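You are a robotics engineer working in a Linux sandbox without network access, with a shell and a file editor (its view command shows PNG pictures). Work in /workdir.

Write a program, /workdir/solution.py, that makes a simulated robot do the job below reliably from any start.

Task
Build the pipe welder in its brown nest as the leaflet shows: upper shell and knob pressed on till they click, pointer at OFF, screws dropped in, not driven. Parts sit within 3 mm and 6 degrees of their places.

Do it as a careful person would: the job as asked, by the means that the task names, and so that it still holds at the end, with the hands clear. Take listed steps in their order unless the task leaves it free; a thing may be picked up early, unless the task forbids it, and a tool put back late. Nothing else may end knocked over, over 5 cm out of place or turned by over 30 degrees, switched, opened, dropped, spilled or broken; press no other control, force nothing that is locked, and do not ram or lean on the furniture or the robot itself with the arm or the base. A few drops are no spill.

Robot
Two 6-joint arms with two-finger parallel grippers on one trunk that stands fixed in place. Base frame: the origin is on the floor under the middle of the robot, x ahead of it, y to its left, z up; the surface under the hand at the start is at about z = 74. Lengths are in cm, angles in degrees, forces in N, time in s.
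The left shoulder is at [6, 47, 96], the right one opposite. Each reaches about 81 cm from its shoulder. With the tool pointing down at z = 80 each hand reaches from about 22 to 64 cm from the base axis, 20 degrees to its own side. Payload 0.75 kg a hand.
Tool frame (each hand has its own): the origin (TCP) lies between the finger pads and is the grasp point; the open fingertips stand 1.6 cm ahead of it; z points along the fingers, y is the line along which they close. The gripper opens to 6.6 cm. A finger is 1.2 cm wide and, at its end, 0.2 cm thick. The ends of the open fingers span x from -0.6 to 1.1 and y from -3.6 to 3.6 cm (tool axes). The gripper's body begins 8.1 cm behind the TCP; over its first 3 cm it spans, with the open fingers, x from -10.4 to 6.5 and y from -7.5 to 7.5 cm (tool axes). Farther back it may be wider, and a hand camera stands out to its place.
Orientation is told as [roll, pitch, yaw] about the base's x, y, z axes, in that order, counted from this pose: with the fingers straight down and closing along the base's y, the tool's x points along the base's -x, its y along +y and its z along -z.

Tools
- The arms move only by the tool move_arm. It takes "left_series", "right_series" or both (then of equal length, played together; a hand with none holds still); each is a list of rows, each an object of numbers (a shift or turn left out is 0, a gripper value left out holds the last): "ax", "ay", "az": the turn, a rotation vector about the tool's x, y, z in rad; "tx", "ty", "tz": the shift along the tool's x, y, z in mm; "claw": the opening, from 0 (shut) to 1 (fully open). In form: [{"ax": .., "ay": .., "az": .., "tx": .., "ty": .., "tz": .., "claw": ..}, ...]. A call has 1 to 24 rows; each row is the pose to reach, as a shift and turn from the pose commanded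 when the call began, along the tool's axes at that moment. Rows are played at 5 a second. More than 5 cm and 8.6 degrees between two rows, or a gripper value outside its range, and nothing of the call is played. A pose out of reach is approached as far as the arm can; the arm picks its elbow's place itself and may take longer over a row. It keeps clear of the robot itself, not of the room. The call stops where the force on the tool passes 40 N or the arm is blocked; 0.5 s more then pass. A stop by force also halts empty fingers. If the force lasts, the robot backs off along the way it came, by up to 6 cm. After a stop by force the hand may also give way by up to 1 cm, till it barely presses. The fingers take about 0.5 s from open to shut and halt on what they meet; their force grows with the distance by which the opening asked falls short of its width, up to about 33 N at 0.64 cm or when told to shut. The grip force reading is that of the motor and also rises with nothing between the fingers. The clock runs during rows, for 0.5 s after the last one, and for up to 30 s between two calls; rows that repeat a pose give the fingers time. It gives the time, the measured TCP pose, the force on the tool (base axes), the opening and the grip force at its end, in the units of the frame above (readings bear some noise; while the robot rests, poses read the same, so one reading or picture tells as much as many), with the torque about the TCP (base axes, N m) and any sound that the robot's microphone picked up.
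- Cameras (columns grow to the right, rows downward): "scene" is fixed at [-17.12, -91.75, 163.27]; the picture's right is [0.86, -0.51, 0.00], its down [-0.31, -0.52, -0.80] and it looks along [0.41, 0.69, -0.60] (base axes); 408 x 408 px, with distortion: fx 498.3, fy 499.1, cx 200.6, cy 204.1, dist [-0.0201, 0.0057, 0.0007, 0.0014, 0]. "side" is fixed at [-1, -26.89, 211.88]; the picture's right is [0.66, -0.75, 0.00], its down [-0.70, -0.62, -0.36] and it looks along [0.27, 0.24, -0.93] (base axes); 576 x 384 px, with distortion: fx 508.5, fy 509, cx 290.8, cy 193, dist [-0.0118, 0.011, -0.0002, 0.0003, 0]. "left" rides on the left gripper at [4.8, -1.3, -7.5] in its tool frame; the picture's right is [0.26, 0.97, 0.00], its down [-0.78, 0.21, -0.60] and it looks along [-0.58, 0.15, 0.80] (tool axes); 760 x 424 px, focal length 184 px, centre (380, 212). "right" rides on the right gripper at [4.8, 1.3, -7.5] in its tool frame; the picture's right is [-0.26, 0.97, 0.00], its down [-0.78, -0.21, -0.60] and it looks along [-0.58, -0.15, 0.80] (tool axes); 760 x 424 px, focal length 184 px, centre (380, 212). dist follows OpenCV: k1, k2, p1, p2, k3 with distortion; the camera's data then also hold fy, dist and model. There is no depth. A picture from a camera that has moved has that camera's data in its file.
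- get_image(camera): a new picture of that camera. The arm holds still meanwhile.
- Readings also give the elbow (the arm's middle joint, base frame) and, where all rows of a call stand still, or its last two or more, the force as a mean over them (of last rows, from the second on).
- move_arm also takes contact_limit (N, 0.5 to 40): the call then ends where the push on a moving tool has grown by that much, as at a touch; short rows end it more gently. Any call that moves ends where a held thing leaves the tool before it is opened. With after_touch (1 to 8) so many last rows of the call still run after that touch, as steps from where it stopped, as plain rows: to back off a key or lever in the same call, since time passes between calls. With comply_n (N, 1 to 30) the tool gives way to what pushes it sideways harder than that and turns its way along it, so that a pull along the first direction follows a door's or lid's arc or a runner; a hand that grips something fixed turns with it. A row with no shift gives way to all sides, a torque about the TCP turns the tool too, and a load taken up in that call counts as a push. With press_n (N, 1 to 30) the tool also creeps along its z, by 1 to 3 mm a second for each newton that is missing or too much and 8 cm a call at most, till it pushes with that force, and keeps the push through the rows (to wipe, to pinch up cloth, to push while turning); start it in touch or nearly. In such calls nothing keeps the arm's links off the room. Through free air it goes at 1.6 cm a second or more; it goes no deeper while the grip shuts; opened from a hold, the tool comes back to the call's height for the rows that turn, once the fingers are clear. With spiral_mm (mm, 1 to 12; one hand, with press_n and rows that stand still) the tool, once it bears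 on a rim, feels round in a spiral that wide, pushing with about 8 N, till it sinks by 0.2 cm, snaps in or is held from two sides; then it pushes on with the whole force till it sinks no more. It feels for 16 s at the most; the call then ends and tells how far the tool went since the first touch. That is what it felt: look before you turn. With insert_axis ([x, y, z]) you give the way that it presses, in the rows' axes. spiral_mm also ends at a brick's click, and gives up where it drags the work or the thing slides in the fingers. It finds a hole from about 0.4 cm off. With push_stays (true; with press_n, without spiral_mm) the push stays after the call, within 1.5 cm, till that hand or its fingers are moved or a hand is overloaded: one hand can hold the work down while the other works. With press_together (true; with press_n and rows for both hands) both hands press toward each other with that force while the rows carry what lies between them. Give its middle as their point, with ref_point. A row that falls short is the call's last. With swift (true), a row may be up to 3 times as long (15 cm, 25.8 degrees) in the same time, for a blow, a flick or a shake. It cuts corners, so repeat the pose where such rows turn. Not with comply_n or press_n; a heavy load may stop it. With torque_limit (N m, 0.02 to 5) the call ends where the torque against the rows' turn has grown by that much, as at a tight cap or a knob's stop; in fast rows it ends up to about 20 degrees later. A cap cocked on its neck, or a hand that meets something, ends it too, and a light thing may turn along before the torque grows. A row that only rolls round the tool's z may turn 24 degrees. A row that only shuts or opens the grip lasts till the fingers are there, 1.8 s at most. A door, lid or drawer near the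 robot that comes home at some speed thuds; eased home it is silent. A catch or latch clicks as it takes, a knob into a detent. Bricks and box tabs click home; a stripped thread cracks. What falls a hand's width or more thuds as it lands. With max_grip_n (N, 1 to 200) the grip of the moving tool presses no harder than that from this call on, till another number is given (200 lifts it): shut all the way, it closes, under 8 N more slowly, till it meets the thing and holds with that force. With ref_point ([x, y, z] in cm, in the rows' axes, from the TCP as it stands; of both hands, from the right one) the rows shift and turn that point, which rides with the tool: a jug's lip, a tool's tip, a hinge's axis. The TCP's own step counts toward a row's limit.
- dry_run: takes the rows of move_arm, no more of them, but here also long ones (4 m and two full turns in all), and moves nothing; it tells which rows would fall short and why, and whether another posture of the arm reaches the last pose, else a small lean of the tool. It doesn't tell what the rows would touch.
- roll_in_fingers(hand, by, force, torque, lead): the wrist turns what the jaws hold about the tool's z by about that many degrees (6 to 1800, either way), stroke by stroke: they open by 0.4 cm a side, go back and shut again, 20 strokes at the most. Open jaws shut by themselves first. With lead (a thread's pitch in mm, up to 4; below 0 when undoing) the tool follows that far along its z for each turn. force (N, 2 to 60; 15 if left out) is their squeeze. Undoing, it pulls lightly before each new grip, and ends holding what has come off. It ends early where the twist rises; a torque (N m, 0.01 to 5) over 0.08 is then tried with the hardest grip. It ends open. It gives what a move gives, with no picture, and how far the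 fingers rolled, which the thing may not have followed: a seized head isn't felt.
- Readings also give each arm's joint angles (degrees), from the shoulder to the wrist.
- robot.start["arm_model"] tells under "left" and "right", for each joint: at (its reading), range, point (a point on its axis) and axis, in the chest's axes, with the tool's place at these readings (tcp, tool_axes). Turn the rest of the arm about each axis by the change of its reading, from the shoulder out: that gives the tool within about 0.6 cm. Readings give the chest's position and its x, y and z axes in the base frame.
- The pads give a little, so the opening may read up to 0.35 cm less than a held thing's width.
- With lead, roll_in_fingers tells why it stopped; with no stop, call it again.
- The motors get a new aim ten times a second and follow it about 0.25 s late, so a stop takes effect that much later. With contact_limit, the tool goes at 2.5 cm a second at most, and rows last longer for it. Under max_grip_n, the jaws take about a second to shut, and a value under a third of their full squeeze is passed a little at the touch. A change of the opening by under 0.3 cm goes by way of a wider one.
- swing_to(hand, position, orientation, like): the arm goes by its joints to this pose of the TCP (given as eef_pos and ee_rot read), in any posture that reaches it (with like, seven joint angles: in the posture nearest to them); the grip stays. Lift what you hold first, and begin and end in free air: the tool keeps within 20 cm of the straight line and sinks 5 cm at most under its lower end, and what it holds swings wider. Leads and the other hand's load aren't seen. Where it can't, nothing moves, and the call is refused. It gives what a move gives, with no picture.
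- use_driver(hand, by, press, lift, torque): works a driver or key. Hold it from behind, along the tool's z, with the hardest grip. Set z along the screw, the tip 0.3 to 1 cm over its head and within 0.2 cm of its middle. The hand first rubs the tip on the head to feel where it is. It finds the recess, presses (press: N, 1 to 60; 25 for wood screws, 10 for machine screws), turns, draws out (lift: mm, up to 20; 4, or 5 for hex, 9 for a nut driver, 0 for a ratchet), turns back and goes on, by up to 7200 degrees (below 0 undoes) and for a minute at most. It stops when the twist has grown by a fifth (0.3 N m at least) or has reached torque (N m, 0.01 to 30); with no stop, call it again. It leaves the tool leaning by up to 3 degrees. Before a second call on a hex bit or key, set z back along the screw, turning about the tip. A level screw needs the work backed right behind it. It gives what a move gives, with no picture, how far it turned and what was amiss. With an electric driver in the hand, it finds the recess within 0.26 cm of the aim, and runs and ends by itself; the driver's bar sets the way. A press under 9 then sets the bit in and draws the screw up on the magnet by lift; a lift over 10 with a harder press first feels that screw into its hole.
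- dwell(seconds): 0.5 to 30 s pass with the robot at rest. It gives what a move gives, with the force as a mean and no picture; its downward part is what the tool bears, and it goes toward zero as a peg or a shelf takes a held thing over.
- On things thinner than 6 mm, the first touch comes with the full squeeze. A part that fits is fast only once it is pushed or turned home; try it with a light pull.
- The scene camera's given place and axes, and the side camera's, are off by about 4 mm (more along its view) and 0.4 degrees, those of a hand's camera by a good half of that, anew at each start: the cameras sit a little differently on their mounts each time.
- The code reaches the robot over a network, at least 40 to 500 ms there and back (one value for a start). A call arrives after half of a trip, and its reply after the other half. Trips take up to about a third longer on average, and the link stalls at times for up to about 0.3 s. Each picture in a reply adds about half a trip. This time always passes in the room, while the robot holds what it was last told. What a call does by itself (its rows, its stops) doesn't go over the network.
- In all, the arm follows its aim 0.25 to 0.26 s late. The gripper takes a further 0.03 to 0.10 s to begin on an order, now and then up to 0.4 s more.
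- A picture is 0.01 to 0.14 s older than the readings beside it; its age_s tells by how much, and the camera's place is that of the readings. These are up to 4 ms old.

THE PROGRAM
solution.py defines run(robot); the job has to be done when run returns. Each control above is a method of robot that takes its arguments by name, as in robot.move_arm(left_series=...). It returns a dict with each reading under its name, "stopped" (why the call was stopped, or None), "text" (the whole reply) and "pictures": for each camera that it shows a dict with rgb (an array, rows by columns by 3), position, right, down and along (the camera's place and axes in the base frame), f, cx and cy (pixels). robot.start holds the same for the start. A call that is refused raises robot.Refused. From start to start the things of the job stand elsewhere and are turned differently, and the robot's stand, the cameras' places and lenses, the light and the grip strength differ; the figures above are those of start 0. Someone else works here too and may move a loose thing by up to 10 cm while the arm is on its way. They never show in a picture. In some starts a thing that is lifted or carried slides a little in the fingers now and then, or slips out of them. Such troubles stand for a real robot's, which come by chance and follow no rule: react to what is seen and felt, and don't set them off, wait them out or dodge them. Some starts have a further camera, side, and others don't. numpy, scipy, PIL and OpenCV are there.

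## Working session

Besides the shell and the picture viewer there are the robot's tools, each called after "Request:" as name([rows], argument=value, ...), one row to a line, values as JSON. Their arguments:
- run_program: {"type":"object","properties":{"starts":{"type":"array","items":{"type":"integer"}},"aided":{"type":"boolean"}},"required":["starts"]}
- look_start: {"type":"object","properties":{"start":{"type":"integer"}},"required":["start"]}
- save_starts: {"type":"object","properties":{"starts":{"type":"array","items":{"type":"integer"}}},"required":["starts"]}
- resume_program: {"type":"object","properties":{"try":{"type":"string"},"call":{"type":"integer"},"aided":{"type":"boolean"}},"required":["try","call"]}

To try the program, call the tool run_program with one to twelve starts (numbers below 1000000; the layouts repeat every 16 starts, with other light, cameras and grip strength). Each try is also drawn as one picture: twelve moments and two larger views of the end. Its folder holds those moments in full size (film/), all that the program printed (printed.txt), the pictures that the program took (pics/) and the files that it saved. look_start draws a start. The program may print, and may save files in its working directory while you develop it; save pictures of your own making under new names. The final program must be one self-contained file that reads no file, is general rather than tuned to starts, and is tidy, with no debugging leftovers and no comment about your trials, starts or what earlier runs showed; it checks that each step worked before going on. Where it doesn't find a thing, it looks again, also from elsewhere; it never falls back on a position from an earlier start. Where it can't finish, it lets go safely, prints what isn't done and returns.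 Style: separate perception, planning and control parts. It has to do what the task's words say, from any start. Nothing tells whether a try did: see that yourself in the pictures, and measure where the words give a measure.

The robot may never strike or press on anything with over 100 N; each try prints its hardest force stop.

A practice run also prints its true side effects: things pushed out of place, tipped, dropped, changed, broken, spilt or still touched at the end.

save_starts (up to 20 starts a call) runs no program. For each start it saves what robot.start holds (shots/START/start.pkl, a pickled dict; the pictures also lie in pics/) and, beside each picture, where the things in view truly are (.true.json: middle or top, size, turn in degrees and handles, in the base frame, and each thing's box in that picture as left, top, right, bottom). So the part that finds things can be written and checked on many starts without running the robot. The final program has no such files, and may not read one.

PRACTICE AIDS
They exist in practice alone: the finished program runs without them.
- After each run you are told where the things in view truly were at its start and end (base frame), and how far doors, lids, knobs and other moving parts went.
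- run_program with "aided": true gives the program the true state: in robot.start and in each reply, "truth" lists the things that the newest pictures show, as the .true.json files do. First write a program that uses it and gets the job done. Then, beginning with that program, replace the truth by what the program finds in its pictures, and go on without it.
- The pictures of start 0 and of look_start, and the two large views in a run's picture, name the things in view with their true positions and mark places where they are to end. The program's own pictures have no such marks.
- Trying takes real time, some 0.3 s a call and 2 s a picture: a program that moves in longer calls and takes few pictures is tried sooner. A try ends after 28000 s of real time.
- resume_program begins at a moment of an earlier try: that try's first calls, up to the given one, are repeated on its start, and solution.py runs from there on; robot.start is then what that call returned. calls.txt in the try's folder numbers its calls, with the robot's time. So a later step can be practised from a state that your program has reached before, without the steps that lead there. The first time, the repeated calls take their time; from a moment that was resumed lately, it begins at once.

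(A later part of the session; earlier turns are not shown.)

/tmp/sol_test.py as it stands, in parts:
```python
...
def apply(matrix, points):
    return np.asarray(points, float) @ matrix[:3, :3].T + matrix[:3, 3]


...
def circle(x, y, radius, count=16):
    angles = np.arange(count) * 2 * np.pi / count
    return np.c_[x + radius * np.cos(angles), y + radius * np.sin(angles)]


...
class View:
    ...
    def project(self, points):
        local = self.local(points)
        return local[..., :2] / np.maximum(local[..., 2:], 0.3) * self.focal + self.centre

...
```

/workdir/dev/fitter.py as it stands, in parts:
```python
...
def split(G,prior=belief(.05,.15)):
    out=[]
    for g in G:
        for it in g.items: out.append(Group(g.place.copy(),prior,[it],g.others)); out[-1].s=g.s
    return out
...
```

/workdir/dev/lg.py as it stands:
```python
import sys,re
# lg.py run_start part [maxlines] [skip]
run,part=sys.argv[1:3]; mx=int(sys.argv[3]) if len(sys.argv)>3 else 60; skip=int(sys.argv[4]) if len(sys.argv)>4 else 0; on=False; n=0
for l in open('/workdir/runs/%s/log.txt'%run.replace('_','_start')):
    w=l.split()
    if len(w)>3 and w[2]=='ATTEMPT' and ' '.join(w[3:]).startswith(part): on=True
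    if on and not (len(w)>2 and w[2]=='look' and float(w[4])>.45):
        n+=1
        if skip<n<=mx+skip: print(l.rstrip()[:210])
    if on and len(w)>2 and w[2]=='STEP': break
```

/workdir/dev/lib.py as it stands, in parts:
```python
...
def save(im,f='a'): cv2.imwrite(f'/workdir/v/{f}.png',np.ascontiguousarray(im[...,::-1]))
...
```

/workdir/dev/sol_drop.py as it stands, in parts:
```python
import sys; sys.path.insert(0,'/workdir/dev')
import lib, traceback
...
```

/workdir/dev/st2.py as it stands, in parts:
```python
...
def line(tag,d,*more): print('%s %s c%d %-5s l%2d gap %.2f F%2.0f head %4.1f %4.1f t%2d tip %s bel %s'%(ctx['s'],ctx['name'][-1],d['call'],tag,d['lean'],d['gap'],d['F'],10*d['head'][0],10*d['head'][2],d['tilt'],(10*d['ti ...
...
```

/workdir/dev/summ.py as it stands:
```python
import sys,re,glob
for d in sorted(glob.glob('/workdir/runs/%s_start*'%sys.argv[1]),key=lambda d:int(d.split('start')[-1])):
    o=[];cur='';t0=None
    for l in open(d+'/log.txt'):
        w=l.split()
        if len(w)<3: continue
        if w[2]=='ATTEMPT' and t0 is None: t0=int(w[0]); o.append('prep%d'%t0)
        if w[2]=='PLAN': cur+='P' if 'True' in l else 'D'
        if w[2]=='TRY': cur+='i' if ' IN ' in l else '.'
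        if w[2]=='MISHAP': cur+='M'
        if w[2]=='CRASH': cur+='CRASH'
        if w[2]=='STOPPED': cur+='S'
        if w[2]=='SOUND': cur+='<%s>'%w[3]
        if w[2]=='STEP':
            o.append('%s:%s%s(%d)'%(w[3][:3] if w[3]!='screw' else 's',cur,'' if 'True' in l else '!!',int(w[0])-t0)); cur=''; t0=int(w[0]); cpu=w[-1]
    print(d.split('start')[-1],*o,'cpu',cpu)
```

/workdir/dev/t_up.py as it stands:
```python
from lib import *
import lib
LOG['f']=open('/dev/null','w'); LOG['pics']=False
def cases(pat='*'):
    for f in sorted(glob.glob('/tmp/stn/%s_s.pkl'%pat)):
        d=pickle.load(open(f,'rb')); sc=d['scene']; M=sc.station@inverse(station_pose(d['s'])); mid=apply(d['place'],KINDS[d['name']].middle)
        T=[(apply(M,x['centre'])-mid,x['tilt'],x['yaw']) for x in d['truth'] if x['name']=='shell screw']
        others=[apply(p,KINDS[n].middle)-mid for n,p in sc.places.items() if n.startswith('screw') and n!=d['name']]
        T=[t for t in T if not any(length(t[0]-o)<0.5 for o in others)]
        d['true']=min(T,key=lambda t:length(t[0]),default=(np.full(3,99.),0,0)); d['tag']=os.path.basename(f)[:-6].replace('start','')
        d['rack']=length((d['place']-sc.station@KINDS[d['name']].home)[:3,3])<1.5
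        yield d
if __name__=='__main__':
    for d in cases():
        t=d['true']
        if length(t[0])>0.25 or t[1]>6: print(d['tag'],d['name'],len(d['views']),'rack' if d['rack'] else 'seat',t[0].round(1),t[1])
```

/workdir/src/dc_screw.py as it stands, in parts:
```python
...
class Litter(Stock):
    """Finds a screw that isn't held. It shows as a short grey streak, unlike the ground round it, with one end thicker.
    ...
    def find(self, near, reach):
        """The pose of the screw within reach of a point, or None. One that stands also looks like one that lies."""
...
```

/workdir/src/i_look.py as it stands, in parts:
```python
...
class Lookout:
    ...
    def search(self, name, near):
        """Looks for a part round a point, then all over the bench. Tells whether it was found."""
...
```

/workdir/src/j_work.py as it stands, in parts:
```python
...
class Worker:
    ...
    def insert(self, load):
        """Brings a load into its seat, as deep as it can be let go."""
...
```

```bash
cd /workdir; python dev/lg.py 032_60 "screw 5" 40 | cut -c1-170; cd dev; cat > /tmp/v57.py <<'EOF'
import sys; sys.path.insert(0,'/workdir/dev')
from t_up import *
ims=[]
for pat in sys.argv[1:]:
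  for d in cases(pat):
    L=Litter(d['scene'],d['views'],d['name']); mid=apply(d['place'],[0,0,1.36]); p=L.find(mid,2.5)
    for ev,st in zip(L.evidences,L.streaks):
        v=ev.view; c=v.project(mid).round().astype(int); r=40
        a=v.rgb[c[1]-r:c[1]+r,c[0]-r:c[0]+r].copy(); b=(np.dstack([st,st,st*ev.valid])*255).astype(np.uint8)[c[1]-r:c[1]+r,c[0]-r:c[0]+r]
        a,b=(cv2.resize(x,None,fx=4,fy=4,interpolation=cv2.INTER_CUBIC) for x in (a,b))
        if p is not None:
            q=((v.project(apply(p,np.array([[0,0,0],[0,0,2.6]])))-c+r+.5)*4).astype(int); cv2.line(b,tuple(map(int,q[0])),tuple(map(int,q[1])),(255,0,0),1); cv2.circle(b,tuple(map(int,q[1])),5,(255,0,0),1)
        ims.append(np.vstack([a,b]))
from PIL import Image
Image.fromarray(np.hstack(ims)).save('/workdir/v/a.png')
EOF
python /tmp/v57.py 032_start57_0902 032_start60_0893
```

```text
1401 c864 ATTEMPT screw 5 0
1401 c864 PLAN screw 5 right 0.55 16 0 True 8.86
1405 c866 measure screw 5 0.44 38 [0.1 -0.0 0.0|0.0 0.0 0.0] #161
1412 c872 near screw 5 1.60 [0.04 -0.12 -0.01] -1.10
1414 c873 grip screw 5 0.50 15.90 0.00
1418 c877 out [-0.00 0.11 1.56] [6.70 4.00 -3.70] 0.47 16.00
1420 c878 DEVDROP [6.87 13.56 6.06]
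1422 c880 MISHAP the screw 5 slipped out
1422 c880 ATTEMPT screw 5 1
1431 c885 litter 0.42 [6.24 13.81 1.90] 64.45
1440 c889 share [0.00 0.00] 0.20 0.15 0.00 76.90
1440 c889 share [0.00 0.00] 0.19 0.09 0.00 77.35
1440 c889 share [0.00 0.00] 0.09 0.04 25.00 78.06
1440 c889 share [0.00 0.00] 0.11 0.06 25.00 78.06
1440 c889 share [0.00 0.00] 0.13 0.06 25.00 78.05
1440 c889 standing screw 5 sc 0.2 q -0.76 sup 0.20 [0.2 0.1 0.2|-0.1 0.2 0.0] False #162
1440 c889 litter 0.23 [12.55 4.05 5.06] 87.14
1451 c893 share [1.00 1.00] 0.41 0.77 0.00 74.40
1451 c893 share [0.91 0.99] 0.29 0.26 0.00 74.85
1451 c893 share [1.00 0.06] 0.23 0.20 25.00 75.56
1451 c893 share [0.13 1.00] 0.26 0.20 25.00 75.54
1451 c893 share [1.00 0.00] 0.21 0.17 25.00 75.56
1451 c893 standing screw 5 sc 0.8 q 0.37 sup 0.41 [-0.4 0.2 -0.2|-0.2 -0.4 -0.0] True #163
1451 c893 PLAN screw 5 right 0.55 16 0 True 19.17
1455 c895 measure screw 5 0.44 38 [-0.1 0.1 -0.0|-0.0 -0.0 -0.0] #164
1462 c901 near screw 5 1.60 [0.18 0.06 0.03] 0.50
1464 c902 grip screw 5 0.43 12.80 0.00
1468 c906 out [-0.20 -0.17 1.23] [1.80 1.60 -3.70] 0.43 13.70
1472 c909 rod 0.43 [0.00 0.04] 1.40 1.27 #165
1475 c911 measure upper shell 0.60 254 [0.3 -0.0 -0.0|0.0 -0.0 -0.1] #166
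1489 c923 TRY screw 5 no [0.57 1.88] (-1.9 0.9 -1.0 F6)
1489 c923 stood (-1.8 0.4 -0.8 F6) 1.09
1492 c926 rod 0.43 [0.00 0.02] 1.37 0.92 #167
1495 c928 measure upper shell 0.54 295 [0.0 -0.1 0.0|-0.0 -0.0 0.0] #168
1504 c937 TRY screw 5 IN [0.35 0.04] (-0.5 0.2 -5.8 F3)
1504 c938 hole [0.05 -0.16] 1.26 0.43 (-0.5 0.2 -5.8 F3) #169
1507 c940 down (0.0 0.1 -13.1 F2)
1509 c942 open 1.75 1.76 0.10 -0.40
1512 c945 share [1.00] 0.43 0.80 0.02 76.90
1512 c945 share [1.00] 0.51 0.49 0.02 77.35
```

View /workdir/v/a.png

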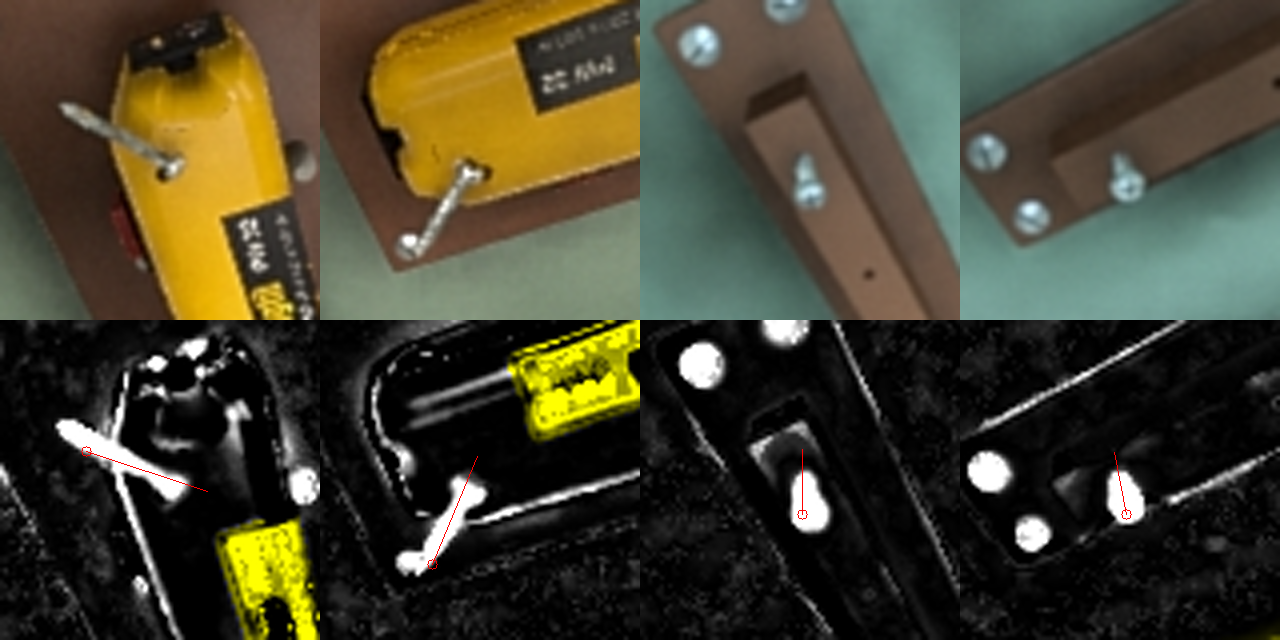

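```bash
cd /workdir; ls; ls -d tries/* 2>/dev/null | tail -3; d=$(ls -d runs/032_start57); ls $d | head -20; ls $d/pics 2>/dev/null | head; head -c 1500 $d/calls.txt; grep -n "class Spy" -A75 dev/lib.py
```

```text
bak
build.py
cache
dev
pics
runs
shots
solution.py
src
start0
v
calls.txt
film
film.png
fits
log.txt
pics
printed.txt
replies.pkl
snaps
solution.py
000_left.json
000_left.png
000_right.json
000_right.png
000_scene.json
000_scene.png
000_side.json
000_side.png
006_left.json
006_left.png
1 1.2 s swing_to
2 3.5 s move_arm
3 4.5 s swing_to
4 7.4 s move_arm
5 7.7 s get_image
6 11.0 s move_arm
7 11.3 s get_image
8 15.6 s move_arm
9 15.8 s get_image
10 21.4 s move_arm
11 21.7 s get_image
12 27.1 s move_arm
13 27.4 s get_image
14 29.8 s move_arm
15 30.1 s get_image
16 32.6 s move_arm
17 32.9 s get_image
18 35.3 s move_arm
19 35.7 s get_image
20 38.3 s move_arm
21 38.5 s get_image
22 40.9 s move_arm
23 41.2 s get_image
24 45.6 s move_arm
25 48.6 s move_arm
26 48.9 s get_image
27 52.5 s move_arm
28 52.9 s get_image
29 57.5 s move_arm
30 57.8 s get_image
31 60.6 s move_arm
32 60.9 s get_image
33 66.6 s move_arm
34 66.8 s get_image
35 69.5 s move_arm
36 69.8 s get_image
37 72.5 s move_arm
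38 72.8 s get_image
39 75.1 s move_arm
40 75.4 s get_image
41 78.1 s move_arm
42 78.4 s get_image
43 80.9 s move_arm
44 81.2 s get_image
45 84.6 s move_arm
46 84.9 s get_image
47 87.3 s move_arm
48 87.6 s get_image
49 90.2 s move_arm
50 90.5 s get_image
51 92.8 s move_arm
52 93.2 s get_image
53 126.7 s move_arm
54 129.5 s move_arm
55 129.8 s get_image
56 133.7 s move_arm
57 134.0 s get_image
58 142.2 s move_arm
59 142.5 s get_image
60 144.7 s move_arm
61 146.9 s move_arm
62 149.1 s move_arm
63 150.7 s move_arm
64 152.9 s move_arm
65 153.2 s get_image
66 157.1 s move_arm
67 157.3 s get_image
68 159.0 s move_arm
69 160.4 s move_arm
70 161.8 s move_arm
71 162.8 s move_arm
72 164.0 s move_arm
73 166.1 s move_arm
74 170.7 s move_arm
75 170.9 s get_image
76 175.0 s move_arm
77 175.3 s get_i143:class Spy:
144-    """robot wrapper that keeps the clock and the truth, and records the replies"""
145-    def __init__(s,r): s.r=r; s.start=r.start; s.Refused=r.Refused; s.truth={}; s.all=[]; s.rec=open('replies.pkl','wb'); pickle.dump(('start',{},dict(r.start)),s.rec); LOG['record']=True
146-    def __getattr__(s,k):
147-        f=getattr(s.r,k)
148-        def g(*a,**kw):
149-            try: o=f(*a,**kw)
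150-            except s.Refused as e:
151-                note('REFUSED',k,str(e)[:200]); pickle.dump((k,kw,None),s.rec); raise
152-            pickle.dump((k,kw,dict(o)),s.rec); s.rec.flush(); digest(s,o)
153-            return o
154-        return g
155-def digest(s,o):
156-    LOG['calls']=LOG.get('calls',0)+1; LOG['clock']=o.get('clock',LOG.get('clock',0))
157-    if o.get('truth'):
158-        t=o['truth']; s.all=t['things'] if isinstance(t,dict) else t; s.truth={x['name']:x for x in s.all}
159-    if o.get('stopped'): note('STOPPED',o['stopped'][:110])
160-    if o.get('heard'): note('SOUND',o['heard'])
161-def replies(run):
162-    f=open('/workdir/runs/%s/replies.pkl'%run,'rb')
163-    while True:
164-        try: yield pickle.load(f)
165-        except (EOFError,pickle.UnpicklingError): return
166-class Replay:
167-    """plays a run's recorded replies from a call on"""
168-    class Refused(Exception): pass
169-    def __init__(s,run,call=0):
170-        s.it=replies(run); s.start=next(s.it)[2]; s.truth={}; s.all=[]; n=0
171-        while n<call: n+=next(s.it)[2] is not None
172-        LOG['calls']=call
173-    def __getattr__(s,k):
174-        if k.startswith('_'): raise AttributeError(k)
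175-        def g(*a,**kw):
176-            kk,_,o=next(s.it)
177-            if kk!=k: raise SystemExit('replay diverged at %d: %s for %s'%(LOG['calls'],k,kk))
178-            if o is None: raise s.Refused()
179-            digest(s,o); return o
180-        return g
181-def restore(run,call):
182-    R=Replay(run,call); w,name=load_snapshot('/workdir/runs/%s/snaps/%04d.pkl'%(run,call),R); return R,w,name
183-def said(arm): return ' / '.join(l for l in arm.reply['text'].split('\n') if not l.startswith(('left_','right_','clock','chest','left joints','right joints')))
184-def dev_robot(robot):
185-    s=int(re.findall(r'start(\d+)',os.getcwd())[-1]); R=LOG['robot']=Spy(robot); dev_fill(R,s); return s,R
186-def dev_truth(R,sc,n,s):
187-    M=sc.station@inverse(station_pose(s)); seat=inverse(M)@sc.seat(n)
188-    t=R.truth.get(n) or (min((x for x in R.all if x['name']=='shell screw'),key=lambda x:length(x['centre']-apply(seat,KINDS[n].middle)),default=None) if n[:5]=='screw' else None)
189-    if t: note('TRUTH',n,apply(inverse(seat),t['centre'])-KINDS[n].middle,'yaw',round(wrap(t['yaw']-yaw_of(seat),360/KINDS[n].turns)),'tilt',t['tilt'])
190-def dev_fill(R,s):
191-    """a resumed run's start lacks pictures and arm model"""
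192-    R.start=st=dict(R.start); st['pictures']=dict(st.get('pictures') or {})
193-    for h in ('left','right'):
194-        if h not in st['pictures']: st['pictures'][h]=R.get_image(camera=h)['pictures'][h]
195-    for k in ('arm_model','chest position'):
196-        if k not in st: st[k]=startof(s%16)[k]
197-
198-def fitpics(fit,n=360,dots=True):
199-    o=[];k=0
200-    for v,ol in fit.outlines:
201-        if len(ol)<6: continue
202-        p=apply(fit.place,ol.points); w=fit.weights[k:k+len(ol)]; k+=len(ol); c=(p.min(0)+p.max(0))/2
203-        o.append(crop(v,c,max(2.2,length(p.max(0)-p.min(0))*.6),n,[(p[w<.4],(255,0,0)),(p[w>=.4],(0,255,255))] if dots else [],.8))
204-    return o
205-def loadviews(f):
206-    o=[]
207-    for d in pickle.load(open(f,'rb')): v=View.__new__(View); v.__dict__=d; o.append(v)
208-    return o
209-def survey_of(s):
210-    """views, estimated station, map from true base frame to the program's"""
211-    st=pickle.load(open('/tmp/st%d.pkl'%s,'rb')); return loadviews('/tmp/sv%d.pkl'%s),st,st@inverse(station_pose(s))
```

```bash
cd /workdir; python /tmp/pk.py 031 032 > /tmp/pk.txt; wc -l /tmp/pk.txt; python - <<'EOF'
import re,numpy as np
for l in open('/tmp/pk.txt'):
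    m=re.search(r'moved \[(.*?)\]',l); v=np.array(m[1].split(),float)
    if np.linalg.norm(v)>0.1 or 'J' in l or '!' in l: print(l.rstrip()[:190])
EOF
grep -n "def sweep" -B3 -A5 src/g_arm.py | head -5
```

```text
122 /tmp/pk.txt
031 44 231 1 r 32 miss [0.01 0.04 0.18] moved [-0.28 -0.02  0.2 ] tilt 0 4 0.45 17.20  None !
031 44 250 1 r 32 miss [ 0.29 -0.1   0.74] moved [0.  0.  0.1] tilt 2 2 0.31 28.70  None !
031 44 263 1 r 16 miss [0.13 0.03 0.31] moved [0.07 0.07 0.1 ] tilt 4 4 0.38 12.00  0.10 -0.02 cl 1.06 lean 2.09 I
031 45 310 3 l 16 miss [0.32 0.05 0.54] moved [0.  0.  0.2] tilt 0 4 0.38 6.80  -0.23 0.09 cl 0.77 lean 5.63 I
031 46 356 3 l 32 miss [0.19 0.06 0.31] moved [0.  0.  0.1] tilt 0 4 0.44 12.10  -0.13 -0.05 cl 1.41 lean 3.29 nnnn!
031 47 404 2 l 24 miss [0.23 0.11 0.36] moved [0.  0.  0.1] tilt 0 2 0.47 15.20  0.05 0.01 cl 1.41 lean 1.19 !
031 47 520 3 l 32 miss [0.26 0.09 0.33] moved [0. 0. 0.] tilt 0 2 0.42 11.90  -0.05 0.01 cl 1.39 lean 1.37 n!
031 48 347 2 l 24 miss [-0.09 -0.07  0.01] moved [0. 0. 0.] tilt 0 2 0.44 13.10  0.07 0.07 cl 1.36 lean 2.53 nnnn!
031 49 337 3 r 16 miss [ 0.28 -0.04  0.5 ] moved [-0.07 -0.07  0.3 ] tilt 0 3 0.37 10.80  0.21 0.11 cl 0.96 lean 5.33 nnInI
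031 50 307 3 r 16 miss [0.26 0.02 0.28] moved [0.  0.  0.1] tilt 0 5 0.34 32.70  None !
031 52 229 1 l 32 miss [-0.04 -0.05 -0.01] moved [0. 0. 0.] tilt 3 2 0.45 14.60  None !
031 53 358 2 l 32 miss [0.13 0.02 0.33] moved [ 0.28 -0.01  0.1 ] tilt 0 1 0.29 4.20  None !
031 54 405 4 r 16 miss [ 0.27 -0.02  0.32] moved [0.06 0.08 0.2 ] tilt 0 6 0.35 7.30  0.07 0.14 cl 1.22 lean 4.24 I
031 54 450 5 r 16 miss [0.21 0.1  0.28] moved [ 0.08 -0.06  0.1 ] tilt 0 5 0.38 8.50  0.12 0.09 cl 1.18 lean 3.62 I
031 55 281 3 l 32 miss [-0.01  0.05 -0.05] moved [-0.21  0.07  0.1 ] tilt 0 4 0.50 11.40  None !
031 55 307 3 l 32 miss [ 0.16 -0.05  0.14] moved [0. 0. 0.] tilt 2 2 0.50 10.40  None !
032 56 749 3 r 16 miss [-0.3   0.01 -0.32] moved [0.  0.  0.1] tilt 0 1 0.49 14.10  -0.03 -0.05 cl 1.44 lean 1.46 nnnnnnnnnnnnInI!
032 56 1097 5 r 16 miss [ 0.14  0.01 -0.06] moved [0.  0.  0.1] tilt 0 1 0.49 14.20  None !
032 57 591 1 r 16 miss [0.13 0.06 0.02] moved [0.  0.  0.2] tilt 0 2 0.43 11.30  0.02 0.08 cl 1.42 lean 2.50 nnnnnI
032 57 820 5 r 16 miss [ 0.11 -0.11  0.02] moved [0.  0.  0.1] tilt 0 1 0.43 11.80  None !
032 58 663 3 l 32 miss [-0.01  0.05  0.12] moved [-0.21 -0.08  0.1 ] tilt 0 0 0.49 15.10 JJ None !
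032 58 691 3 l 32 miss [-0.11  0.04 -0.14] moved [0.  0.  0.1] tilt 4 5 0.46 14.70  None !
032 58 709 3 l 32 miss [0.11 0.06 0.06] moved [0. 0. 0.] tilt 7 5 0.53 14.20  None !
032 58 729 3 l 32 miss [ 0.13  0.04 -0.03] moved [0.35 0.09 0.  ] tilt 3 8 0.40 26.00  -0.05 0.04 cl 1.17 lean 1.65 nI!
032 58 822 5 r 24 miss [0.13 0.02 0.2 ] moved [0. 0. 0.] tilt 0 0 0.43 11.70  -0.05 -0.05 cl 1.08 lean 1.59 !
032 59 866 5 r 16 miss [0.11 0.   0.15] moved [0.  0.  0.1] tilt 0 3 0.50 13.50  None !
032 60 873 5 r 16 miss [-0.02 -0.13 -0.01] moved [0.  0.  0.1] tilt 0 5 0.50 15.90  None !
032 61 839 2 l 16 miss [ 0.05 -0.07 -0.08] moved [-0.28 -0.02  0.1 ] tilt 0 2 0.50 16.00 JJ None !
032 61 985 5 l 24 miss [0.08 0.01 0.17] moved [0.  0.  0.1] tilt 0 2 0.47 14.90  0.00 0.07 cl 1.37 lean 2.51 !
032 62 665 3 r 16 miss [ 0.16 -0.03 -0.1 ] moved [0.  0.  0.2] tilt 0 1 0.43 16.40  0.02 0.08 cl 1.40 lean 1.97 I
032 62 736 5 r 16 miss [-0.02 -0.02 -0.06] moved [0.  0.  0.1] tilt 0 1 0.42 16.60  None !
032 63 549 1 l 24 miss [ 0.14  0.04 -0.07] moved [ 0.06 -0.08  0.  ] tilt 0 1 0.48 14.10  -0.16 0.07 cl 1.45 lean 4.15 n!
032 63 724 4 r 32 miss [0.15 0.12 0.08] moved [ 0.07 -0.07  0.3 ] tilt 0 3 0.44 14.10  0.11 0.20 cl 1.37 lean 7.35 nI
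032 63 777 5 r 24 miss [-0.21  0.2  -0.36] moved [0.  0.  0.1] tilt 0 4 0.44 13.80  None !
032 64 720 5 r 24 miss [ 0.16 -0.09  0.25] moved [0. 0. 0.] tilt 0 4 0.45 13.80  -0.05 0.02 cl 1.48 lean 1.33 !
032 65 763 5 r 16 miss [ 0.04 -0.04 -0.03] moved [0.  0.  0.1] tilt 0 1 0.43 13.80  None !
032 66 748 2 l 24 miss [ 0.07 -0.   -0.01] moved [ 0.07 -0.07  0.3 ] tilt 0 5 0.44 18.20  0.00 0.20 cl 1.52 lean 5.72 nI
032 66 796 3 r 16 miss [-0.11 -0.01 -0.04] moved [-0.07  0.07  0.2 ] tilt 0 4 0.44 17.50  -0.02 0.00 cl 1.39 lean 0.43 nnI
032 66 898 5 r 16 miss [ 0.09 -0.03 -0.01] moved [0.  0.  0.1] tilt 0 1 0.44 17.30  None !
032 67 660 4 l 16 miss [-0.06  0.   -0.12] moved [0.  0.  0.2] tilt 0 3 0.45 11.00  -0.02 0.08 cl 1.39 lean 2.30 nnI
032 67 726 5 l 24 miss [ 0.2   0.05 -0.21] moved [0.  0.  0.1] tilt 0 0 0.45 14.40  0.00 0.03 cl 1.39 lean 0.84 !
150-        lever = apply(self.aim, point) - wrist
151-        return pose(wrist + shift * UP, spin(np.cross(UP, shift) / lever[2])) @ pose(-wrist) @ self.aim
152-
153:    def sweep(self, *shifts):
154-        """Takes the fingertips to each of some offsets in turn."""
```

```bash
cd /workdir; grep -h "MISHAP" runs/032_start*/log.txt | sed 's/^[0-9]* c[0-9]* //' | sort | uniq -c | sort -rn; grep -n "def true_scene" -A14 dev/lib.py; python dev/summ.py 032 | cut -c1-250 | head -60
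```

```text
     34 MISHAP the screw 5 isn't where it was 
     13 MISHAP the screw 5 slipped out 
      6 MISHAP the screw 2 isn't where it was 
      6 MISHAP the screw 1 isn't where it was 
      2 MISHAP the shaft bush isn't where it was 
      2 MISHAP the fingers don't get round the screw 3 
      2 MISHAP the fingers don't get round the screw 1 
      2 MISHAP stopped in row 3 (right hand): the held thing left the tool; the commanded pose is now the measured one 
      2 MISHAP stopped in row 1 (right hand): the held thing left the tool; the commanded pose is now the measured one 
      2 MISHAP no hand can take the screw 5 as it lies 
      1 MISHAP the screw 3 doesn't go in 
      1 MISHAP the rocker switch doesn't go in 
      1 MISHAP the lower shell isn't where it was 
      1 MISHAP the fingers missed the screw 5 
      1 MISHAP the fingers missed the blue capacitor 
      1 MISHAP the fingers don't get round the terminal block 
      1 MISHAP the fingers don't get round the lower shell 
      1 MISHAP the blue capacitor doesn't go in 
      1 MISHAP stopped in row 9 (right hand): the held thing left the tool; the commanded pose is now the measured one 
      1 MISHAP stopped in row 9 (left hand): the held thing left the tool; the commanded pose is now the measured one 
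      1 MISHAP stopped in row 8 (left hand): the held thing left the tool; the commanded pose is now the measured one 
      1 MISHAP stopped in row 6 (left hand): the held thing left the tool; the commanded pose is now the measured one 
      1 MISHAP stopped in row 4 (left hand): the held thing left the tool; the commanded pose is now the measured one 
      1 MISHAP stopped in row 3 (left hand): the held thing left the tool; the commanded pose is now the measured one 
      1 MISHAP stopped in row 3 (left hand): the force on the tool passed its limit at 40 N (the readings are from after the stop); the commanded pose is now the measured one 
      1 MISHAP stopped in row 2 (left hand): the held thing left the tool; the commanded pose is now the measured one 
      1 MISHAP stopped in row 1 (left hand): the held thing left the tool; the commanded pose is now the measured one 
109:def true_scene(s):
110-    sc=Scene(station_pose(s)); T=truth(s)
111-    for n in KINDS:
112-        if n in T and KINDS[n].home is None: sc.places[n]=true_place(T[n],n)
113-    if 'leaflet' in T: t=T['leaflet']; sc.leaflet=flat_pose(*t['centre'][:2],74,t['yaw'])@pose([0,-9.65,0])
114-    return sc
115-class FakeRobot:
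116-    def __init__(s,k): s.start=startof(k)
117-LOG={'f':None,'n':0,'robot':None,'pics':True}
118-def _fmt(a):
119-    if isinstance(a,np.ndarray):
120-        if a.shape==(6,): return '[%s|%s]'%(' '.join('%.1f'%(10*x) for x in a[:3]),' '.join('%.1f'%np.degrees(x) for x in a[3:]))
121-        return '['+' '.join('%.2f'%x for x in a.ravel())+']'
122-    return '%.2f'%a if isinstance(a,float) else str(a)
123-def state(L): return "(%.1f %.1f %.1f F%.0f)" % (*(10 * about_z(np.pi / 2) @ (-L.miss() - L.kind.entry * UP)), L.arm.force[2])
56 prep80 low:DPi(117) red:Pi(34) gre:Pi(29) lam:Pi(58) mic:Pi(40) dia:Pi(54) sha:Pi(52) ter:P.i(55) blu:Pi(54) roc:P...i(90) mai:Pi(53) hea:PSMPi(140) upp:P..i<snap>(121) poi:Pi<snap>(38) s:PMPMPi(90) s:P.i(53) s:PMP............i.iSMiiMi(331) s:P..i
57 prep92 low:DPi(132) red:Pi(39) gre:Pi(32) lam:Pi(66) mic:P.....i(116) dia:Pi(56) sha:PMPi(107) ter:Pi(61) blu:Pi(52) roc:Pi(66) mai:P.i(72) hea:Pi(74) upp:Pi<snap>(72) poi:Pi<snap>(44) s:P.....i(131) s:Pi(46) s:P..i(80) s:Pi(49) s:PMPiPMPMPMPMPM!!
58 prep84 low:Pi(76) red:Pi(39) gre:Pi(40) lam:P.i(97) mic:P.i(51) dia:Pi(52) sha:DPi(96) ter:Pi(53) blu:DPi(107) roc:DPi(97) mai:Pi(59) hea:Pi(55) upp:Pi<snap>(50) poi:Pi<snap>(48) s:Pi(48) s:P..i(64) s:PSMPSMPSMP.iSM(163) s:Pi(54) s:PMDM!!(197) cpu
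59 prep78 low:DPi(124) red:Pi(35) gre:Pi(37) lam:Pi(49) mic:Pi(35) dia:P.i(66) sha:Pi(49) ter:P...ii(93) blu:PiiiPM(126) roc:Pi(56) mai:P.i(63) hea:Pi(55) upp:PiPii<snap>(190) poi:Pi<snap>(44) s:P.i(52) s:Pi(40) s:Pi(39) s:Pi(42) s:PMDMPSMDPMP...i(23
60 prep84 low:DPi(132) red:Pi(34) gre:Pi(29) lam:P.i(68) mic:P.....i(102) dia:P.i(80) sha:Pi(45) ter:PMDPi(121) blu:Pi(53) roc:Pi(59) mai:DDPi(156) hea:P.i(94) upp:Pi<snap>(85) poi:Pi<snap>(49) s:P.i(57) s:Pi(43) s:P..i(66) s:Pi(44) s:PMP.i(111) cpu 
61 prep82 low:Pi(81) red:Pi(37) gre:Pi(35) lam:Pi(75) mic:P...i(83) dia:P.i(85) sha:DMDS<thud>MPi(213) ter:Pi(49) blu:DP......MP.i(241) roc:P.i....MPi(176) mai:Pi(55) hea:Pi(63) upp:Pi<snap>(81) poi:Pi<snap>(52) s:Pi(52) s:PSMPMPMPMPMPMPM!!(143) s:Pi
62 prep82 low:PMDPi(145) red:Pi(31) gre:Pi(30) lam:Pi(56) mic:P.i(48) dia:P.i(71) sha:Pi(44) ter:P.i(64) blu:Pi(53) roc:Pi(52) mai:Pi(53) hea:Pi(54) upp:Pi<snap>(64) poi:Pi<snap>(56) s:P.i(57) s:P.i(53) s:PMPi(66) s:Pi(38) s:PMMM!!(292) cpu 148.64
63 prep85 low:Pi(82) red:Pi(43) gre:Pi(37) lam:Pii(71) mic:P.i(57) dia:Pi(61) sha:Pi(45) ter:P.i.i(101) blu:Pi(61) roc:Pi(56) mai:Pi(48) hea:Pi(61) upp:Pi<snap>(80) poi:Pi<snap>(45) s:P.SMDMDMDMDMDMDM!!(187) s:Pi(54) s:Pi(46) s:P.i(70) s:PMDMDMDMDMDM
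64 prep96 low:PSMPMPi(181) red:Pi(40) gre:Pi(40) lam:Pi(69) mic:Pi...i(126) dia:Pi(65) sha:Pi(52) ter:Pi(63) blu:Pi(58) roc:Pi(60) mai:Pi(68) hea:Pi(63) upp:Pi<snap>(64) poi:Pi<snap>(51) s:Pi(60) s:Pi(48) s:Pi(52) s:Pi(59) s:PSMDMDSMDMDPMPM!!(303) cp
65 prep89 low:DPi(132) red:Pi(37) gre:Pi(34) lam:Pi(59) mic:P.i(52) dia:DP.i(116) sha:Pi(50) ter:P.i(74) blu:DDPi(156) roc:Pi(56) mai:Pi(63) hea:Pi(69) upp:Pi<snap>(69) poi:Pi<snap>(46) s:P.i(67) s:Pi(40) s:Pi(53) s:Pi(50) s:PMDMDMDMDMDMDM!!(136) cpu
66 prep96 low:Pi(91) red:Pi(44) gre:Pi(35) lam:P.i(72) mic:P.i(56) dia:Pi(61) sha:Pi(55) ter:Pi(58) blu:Pi(58) roc:P.i(85) mai:Pi(62) hea:Pi(68) upp:PiPiiPi<snap>(359) poi:Pi<snap>(46) s:P..i(85) s:P.i(63) s:P..i(98) s:Pi(51) s:PMPi(152) cpu 110.78
67 prep78 low:Pi(79) red:Pi(32) gre:Pi(32) lam:Pi(65) mic:P.i(54) dia:Pi(60) sha:P.i(68) ter:P...i(85) blu:Pi(53) roc:Pi(50) mai:P.i(62) hea:Pi(53) upp:Pi<snap>(73) poi:Pi<snap>(47) s:Pi(44) s:Pi(36) s:Pi(37) s:P..i(68) s:PMPMPMPM!!(235) cpu 127.79
```

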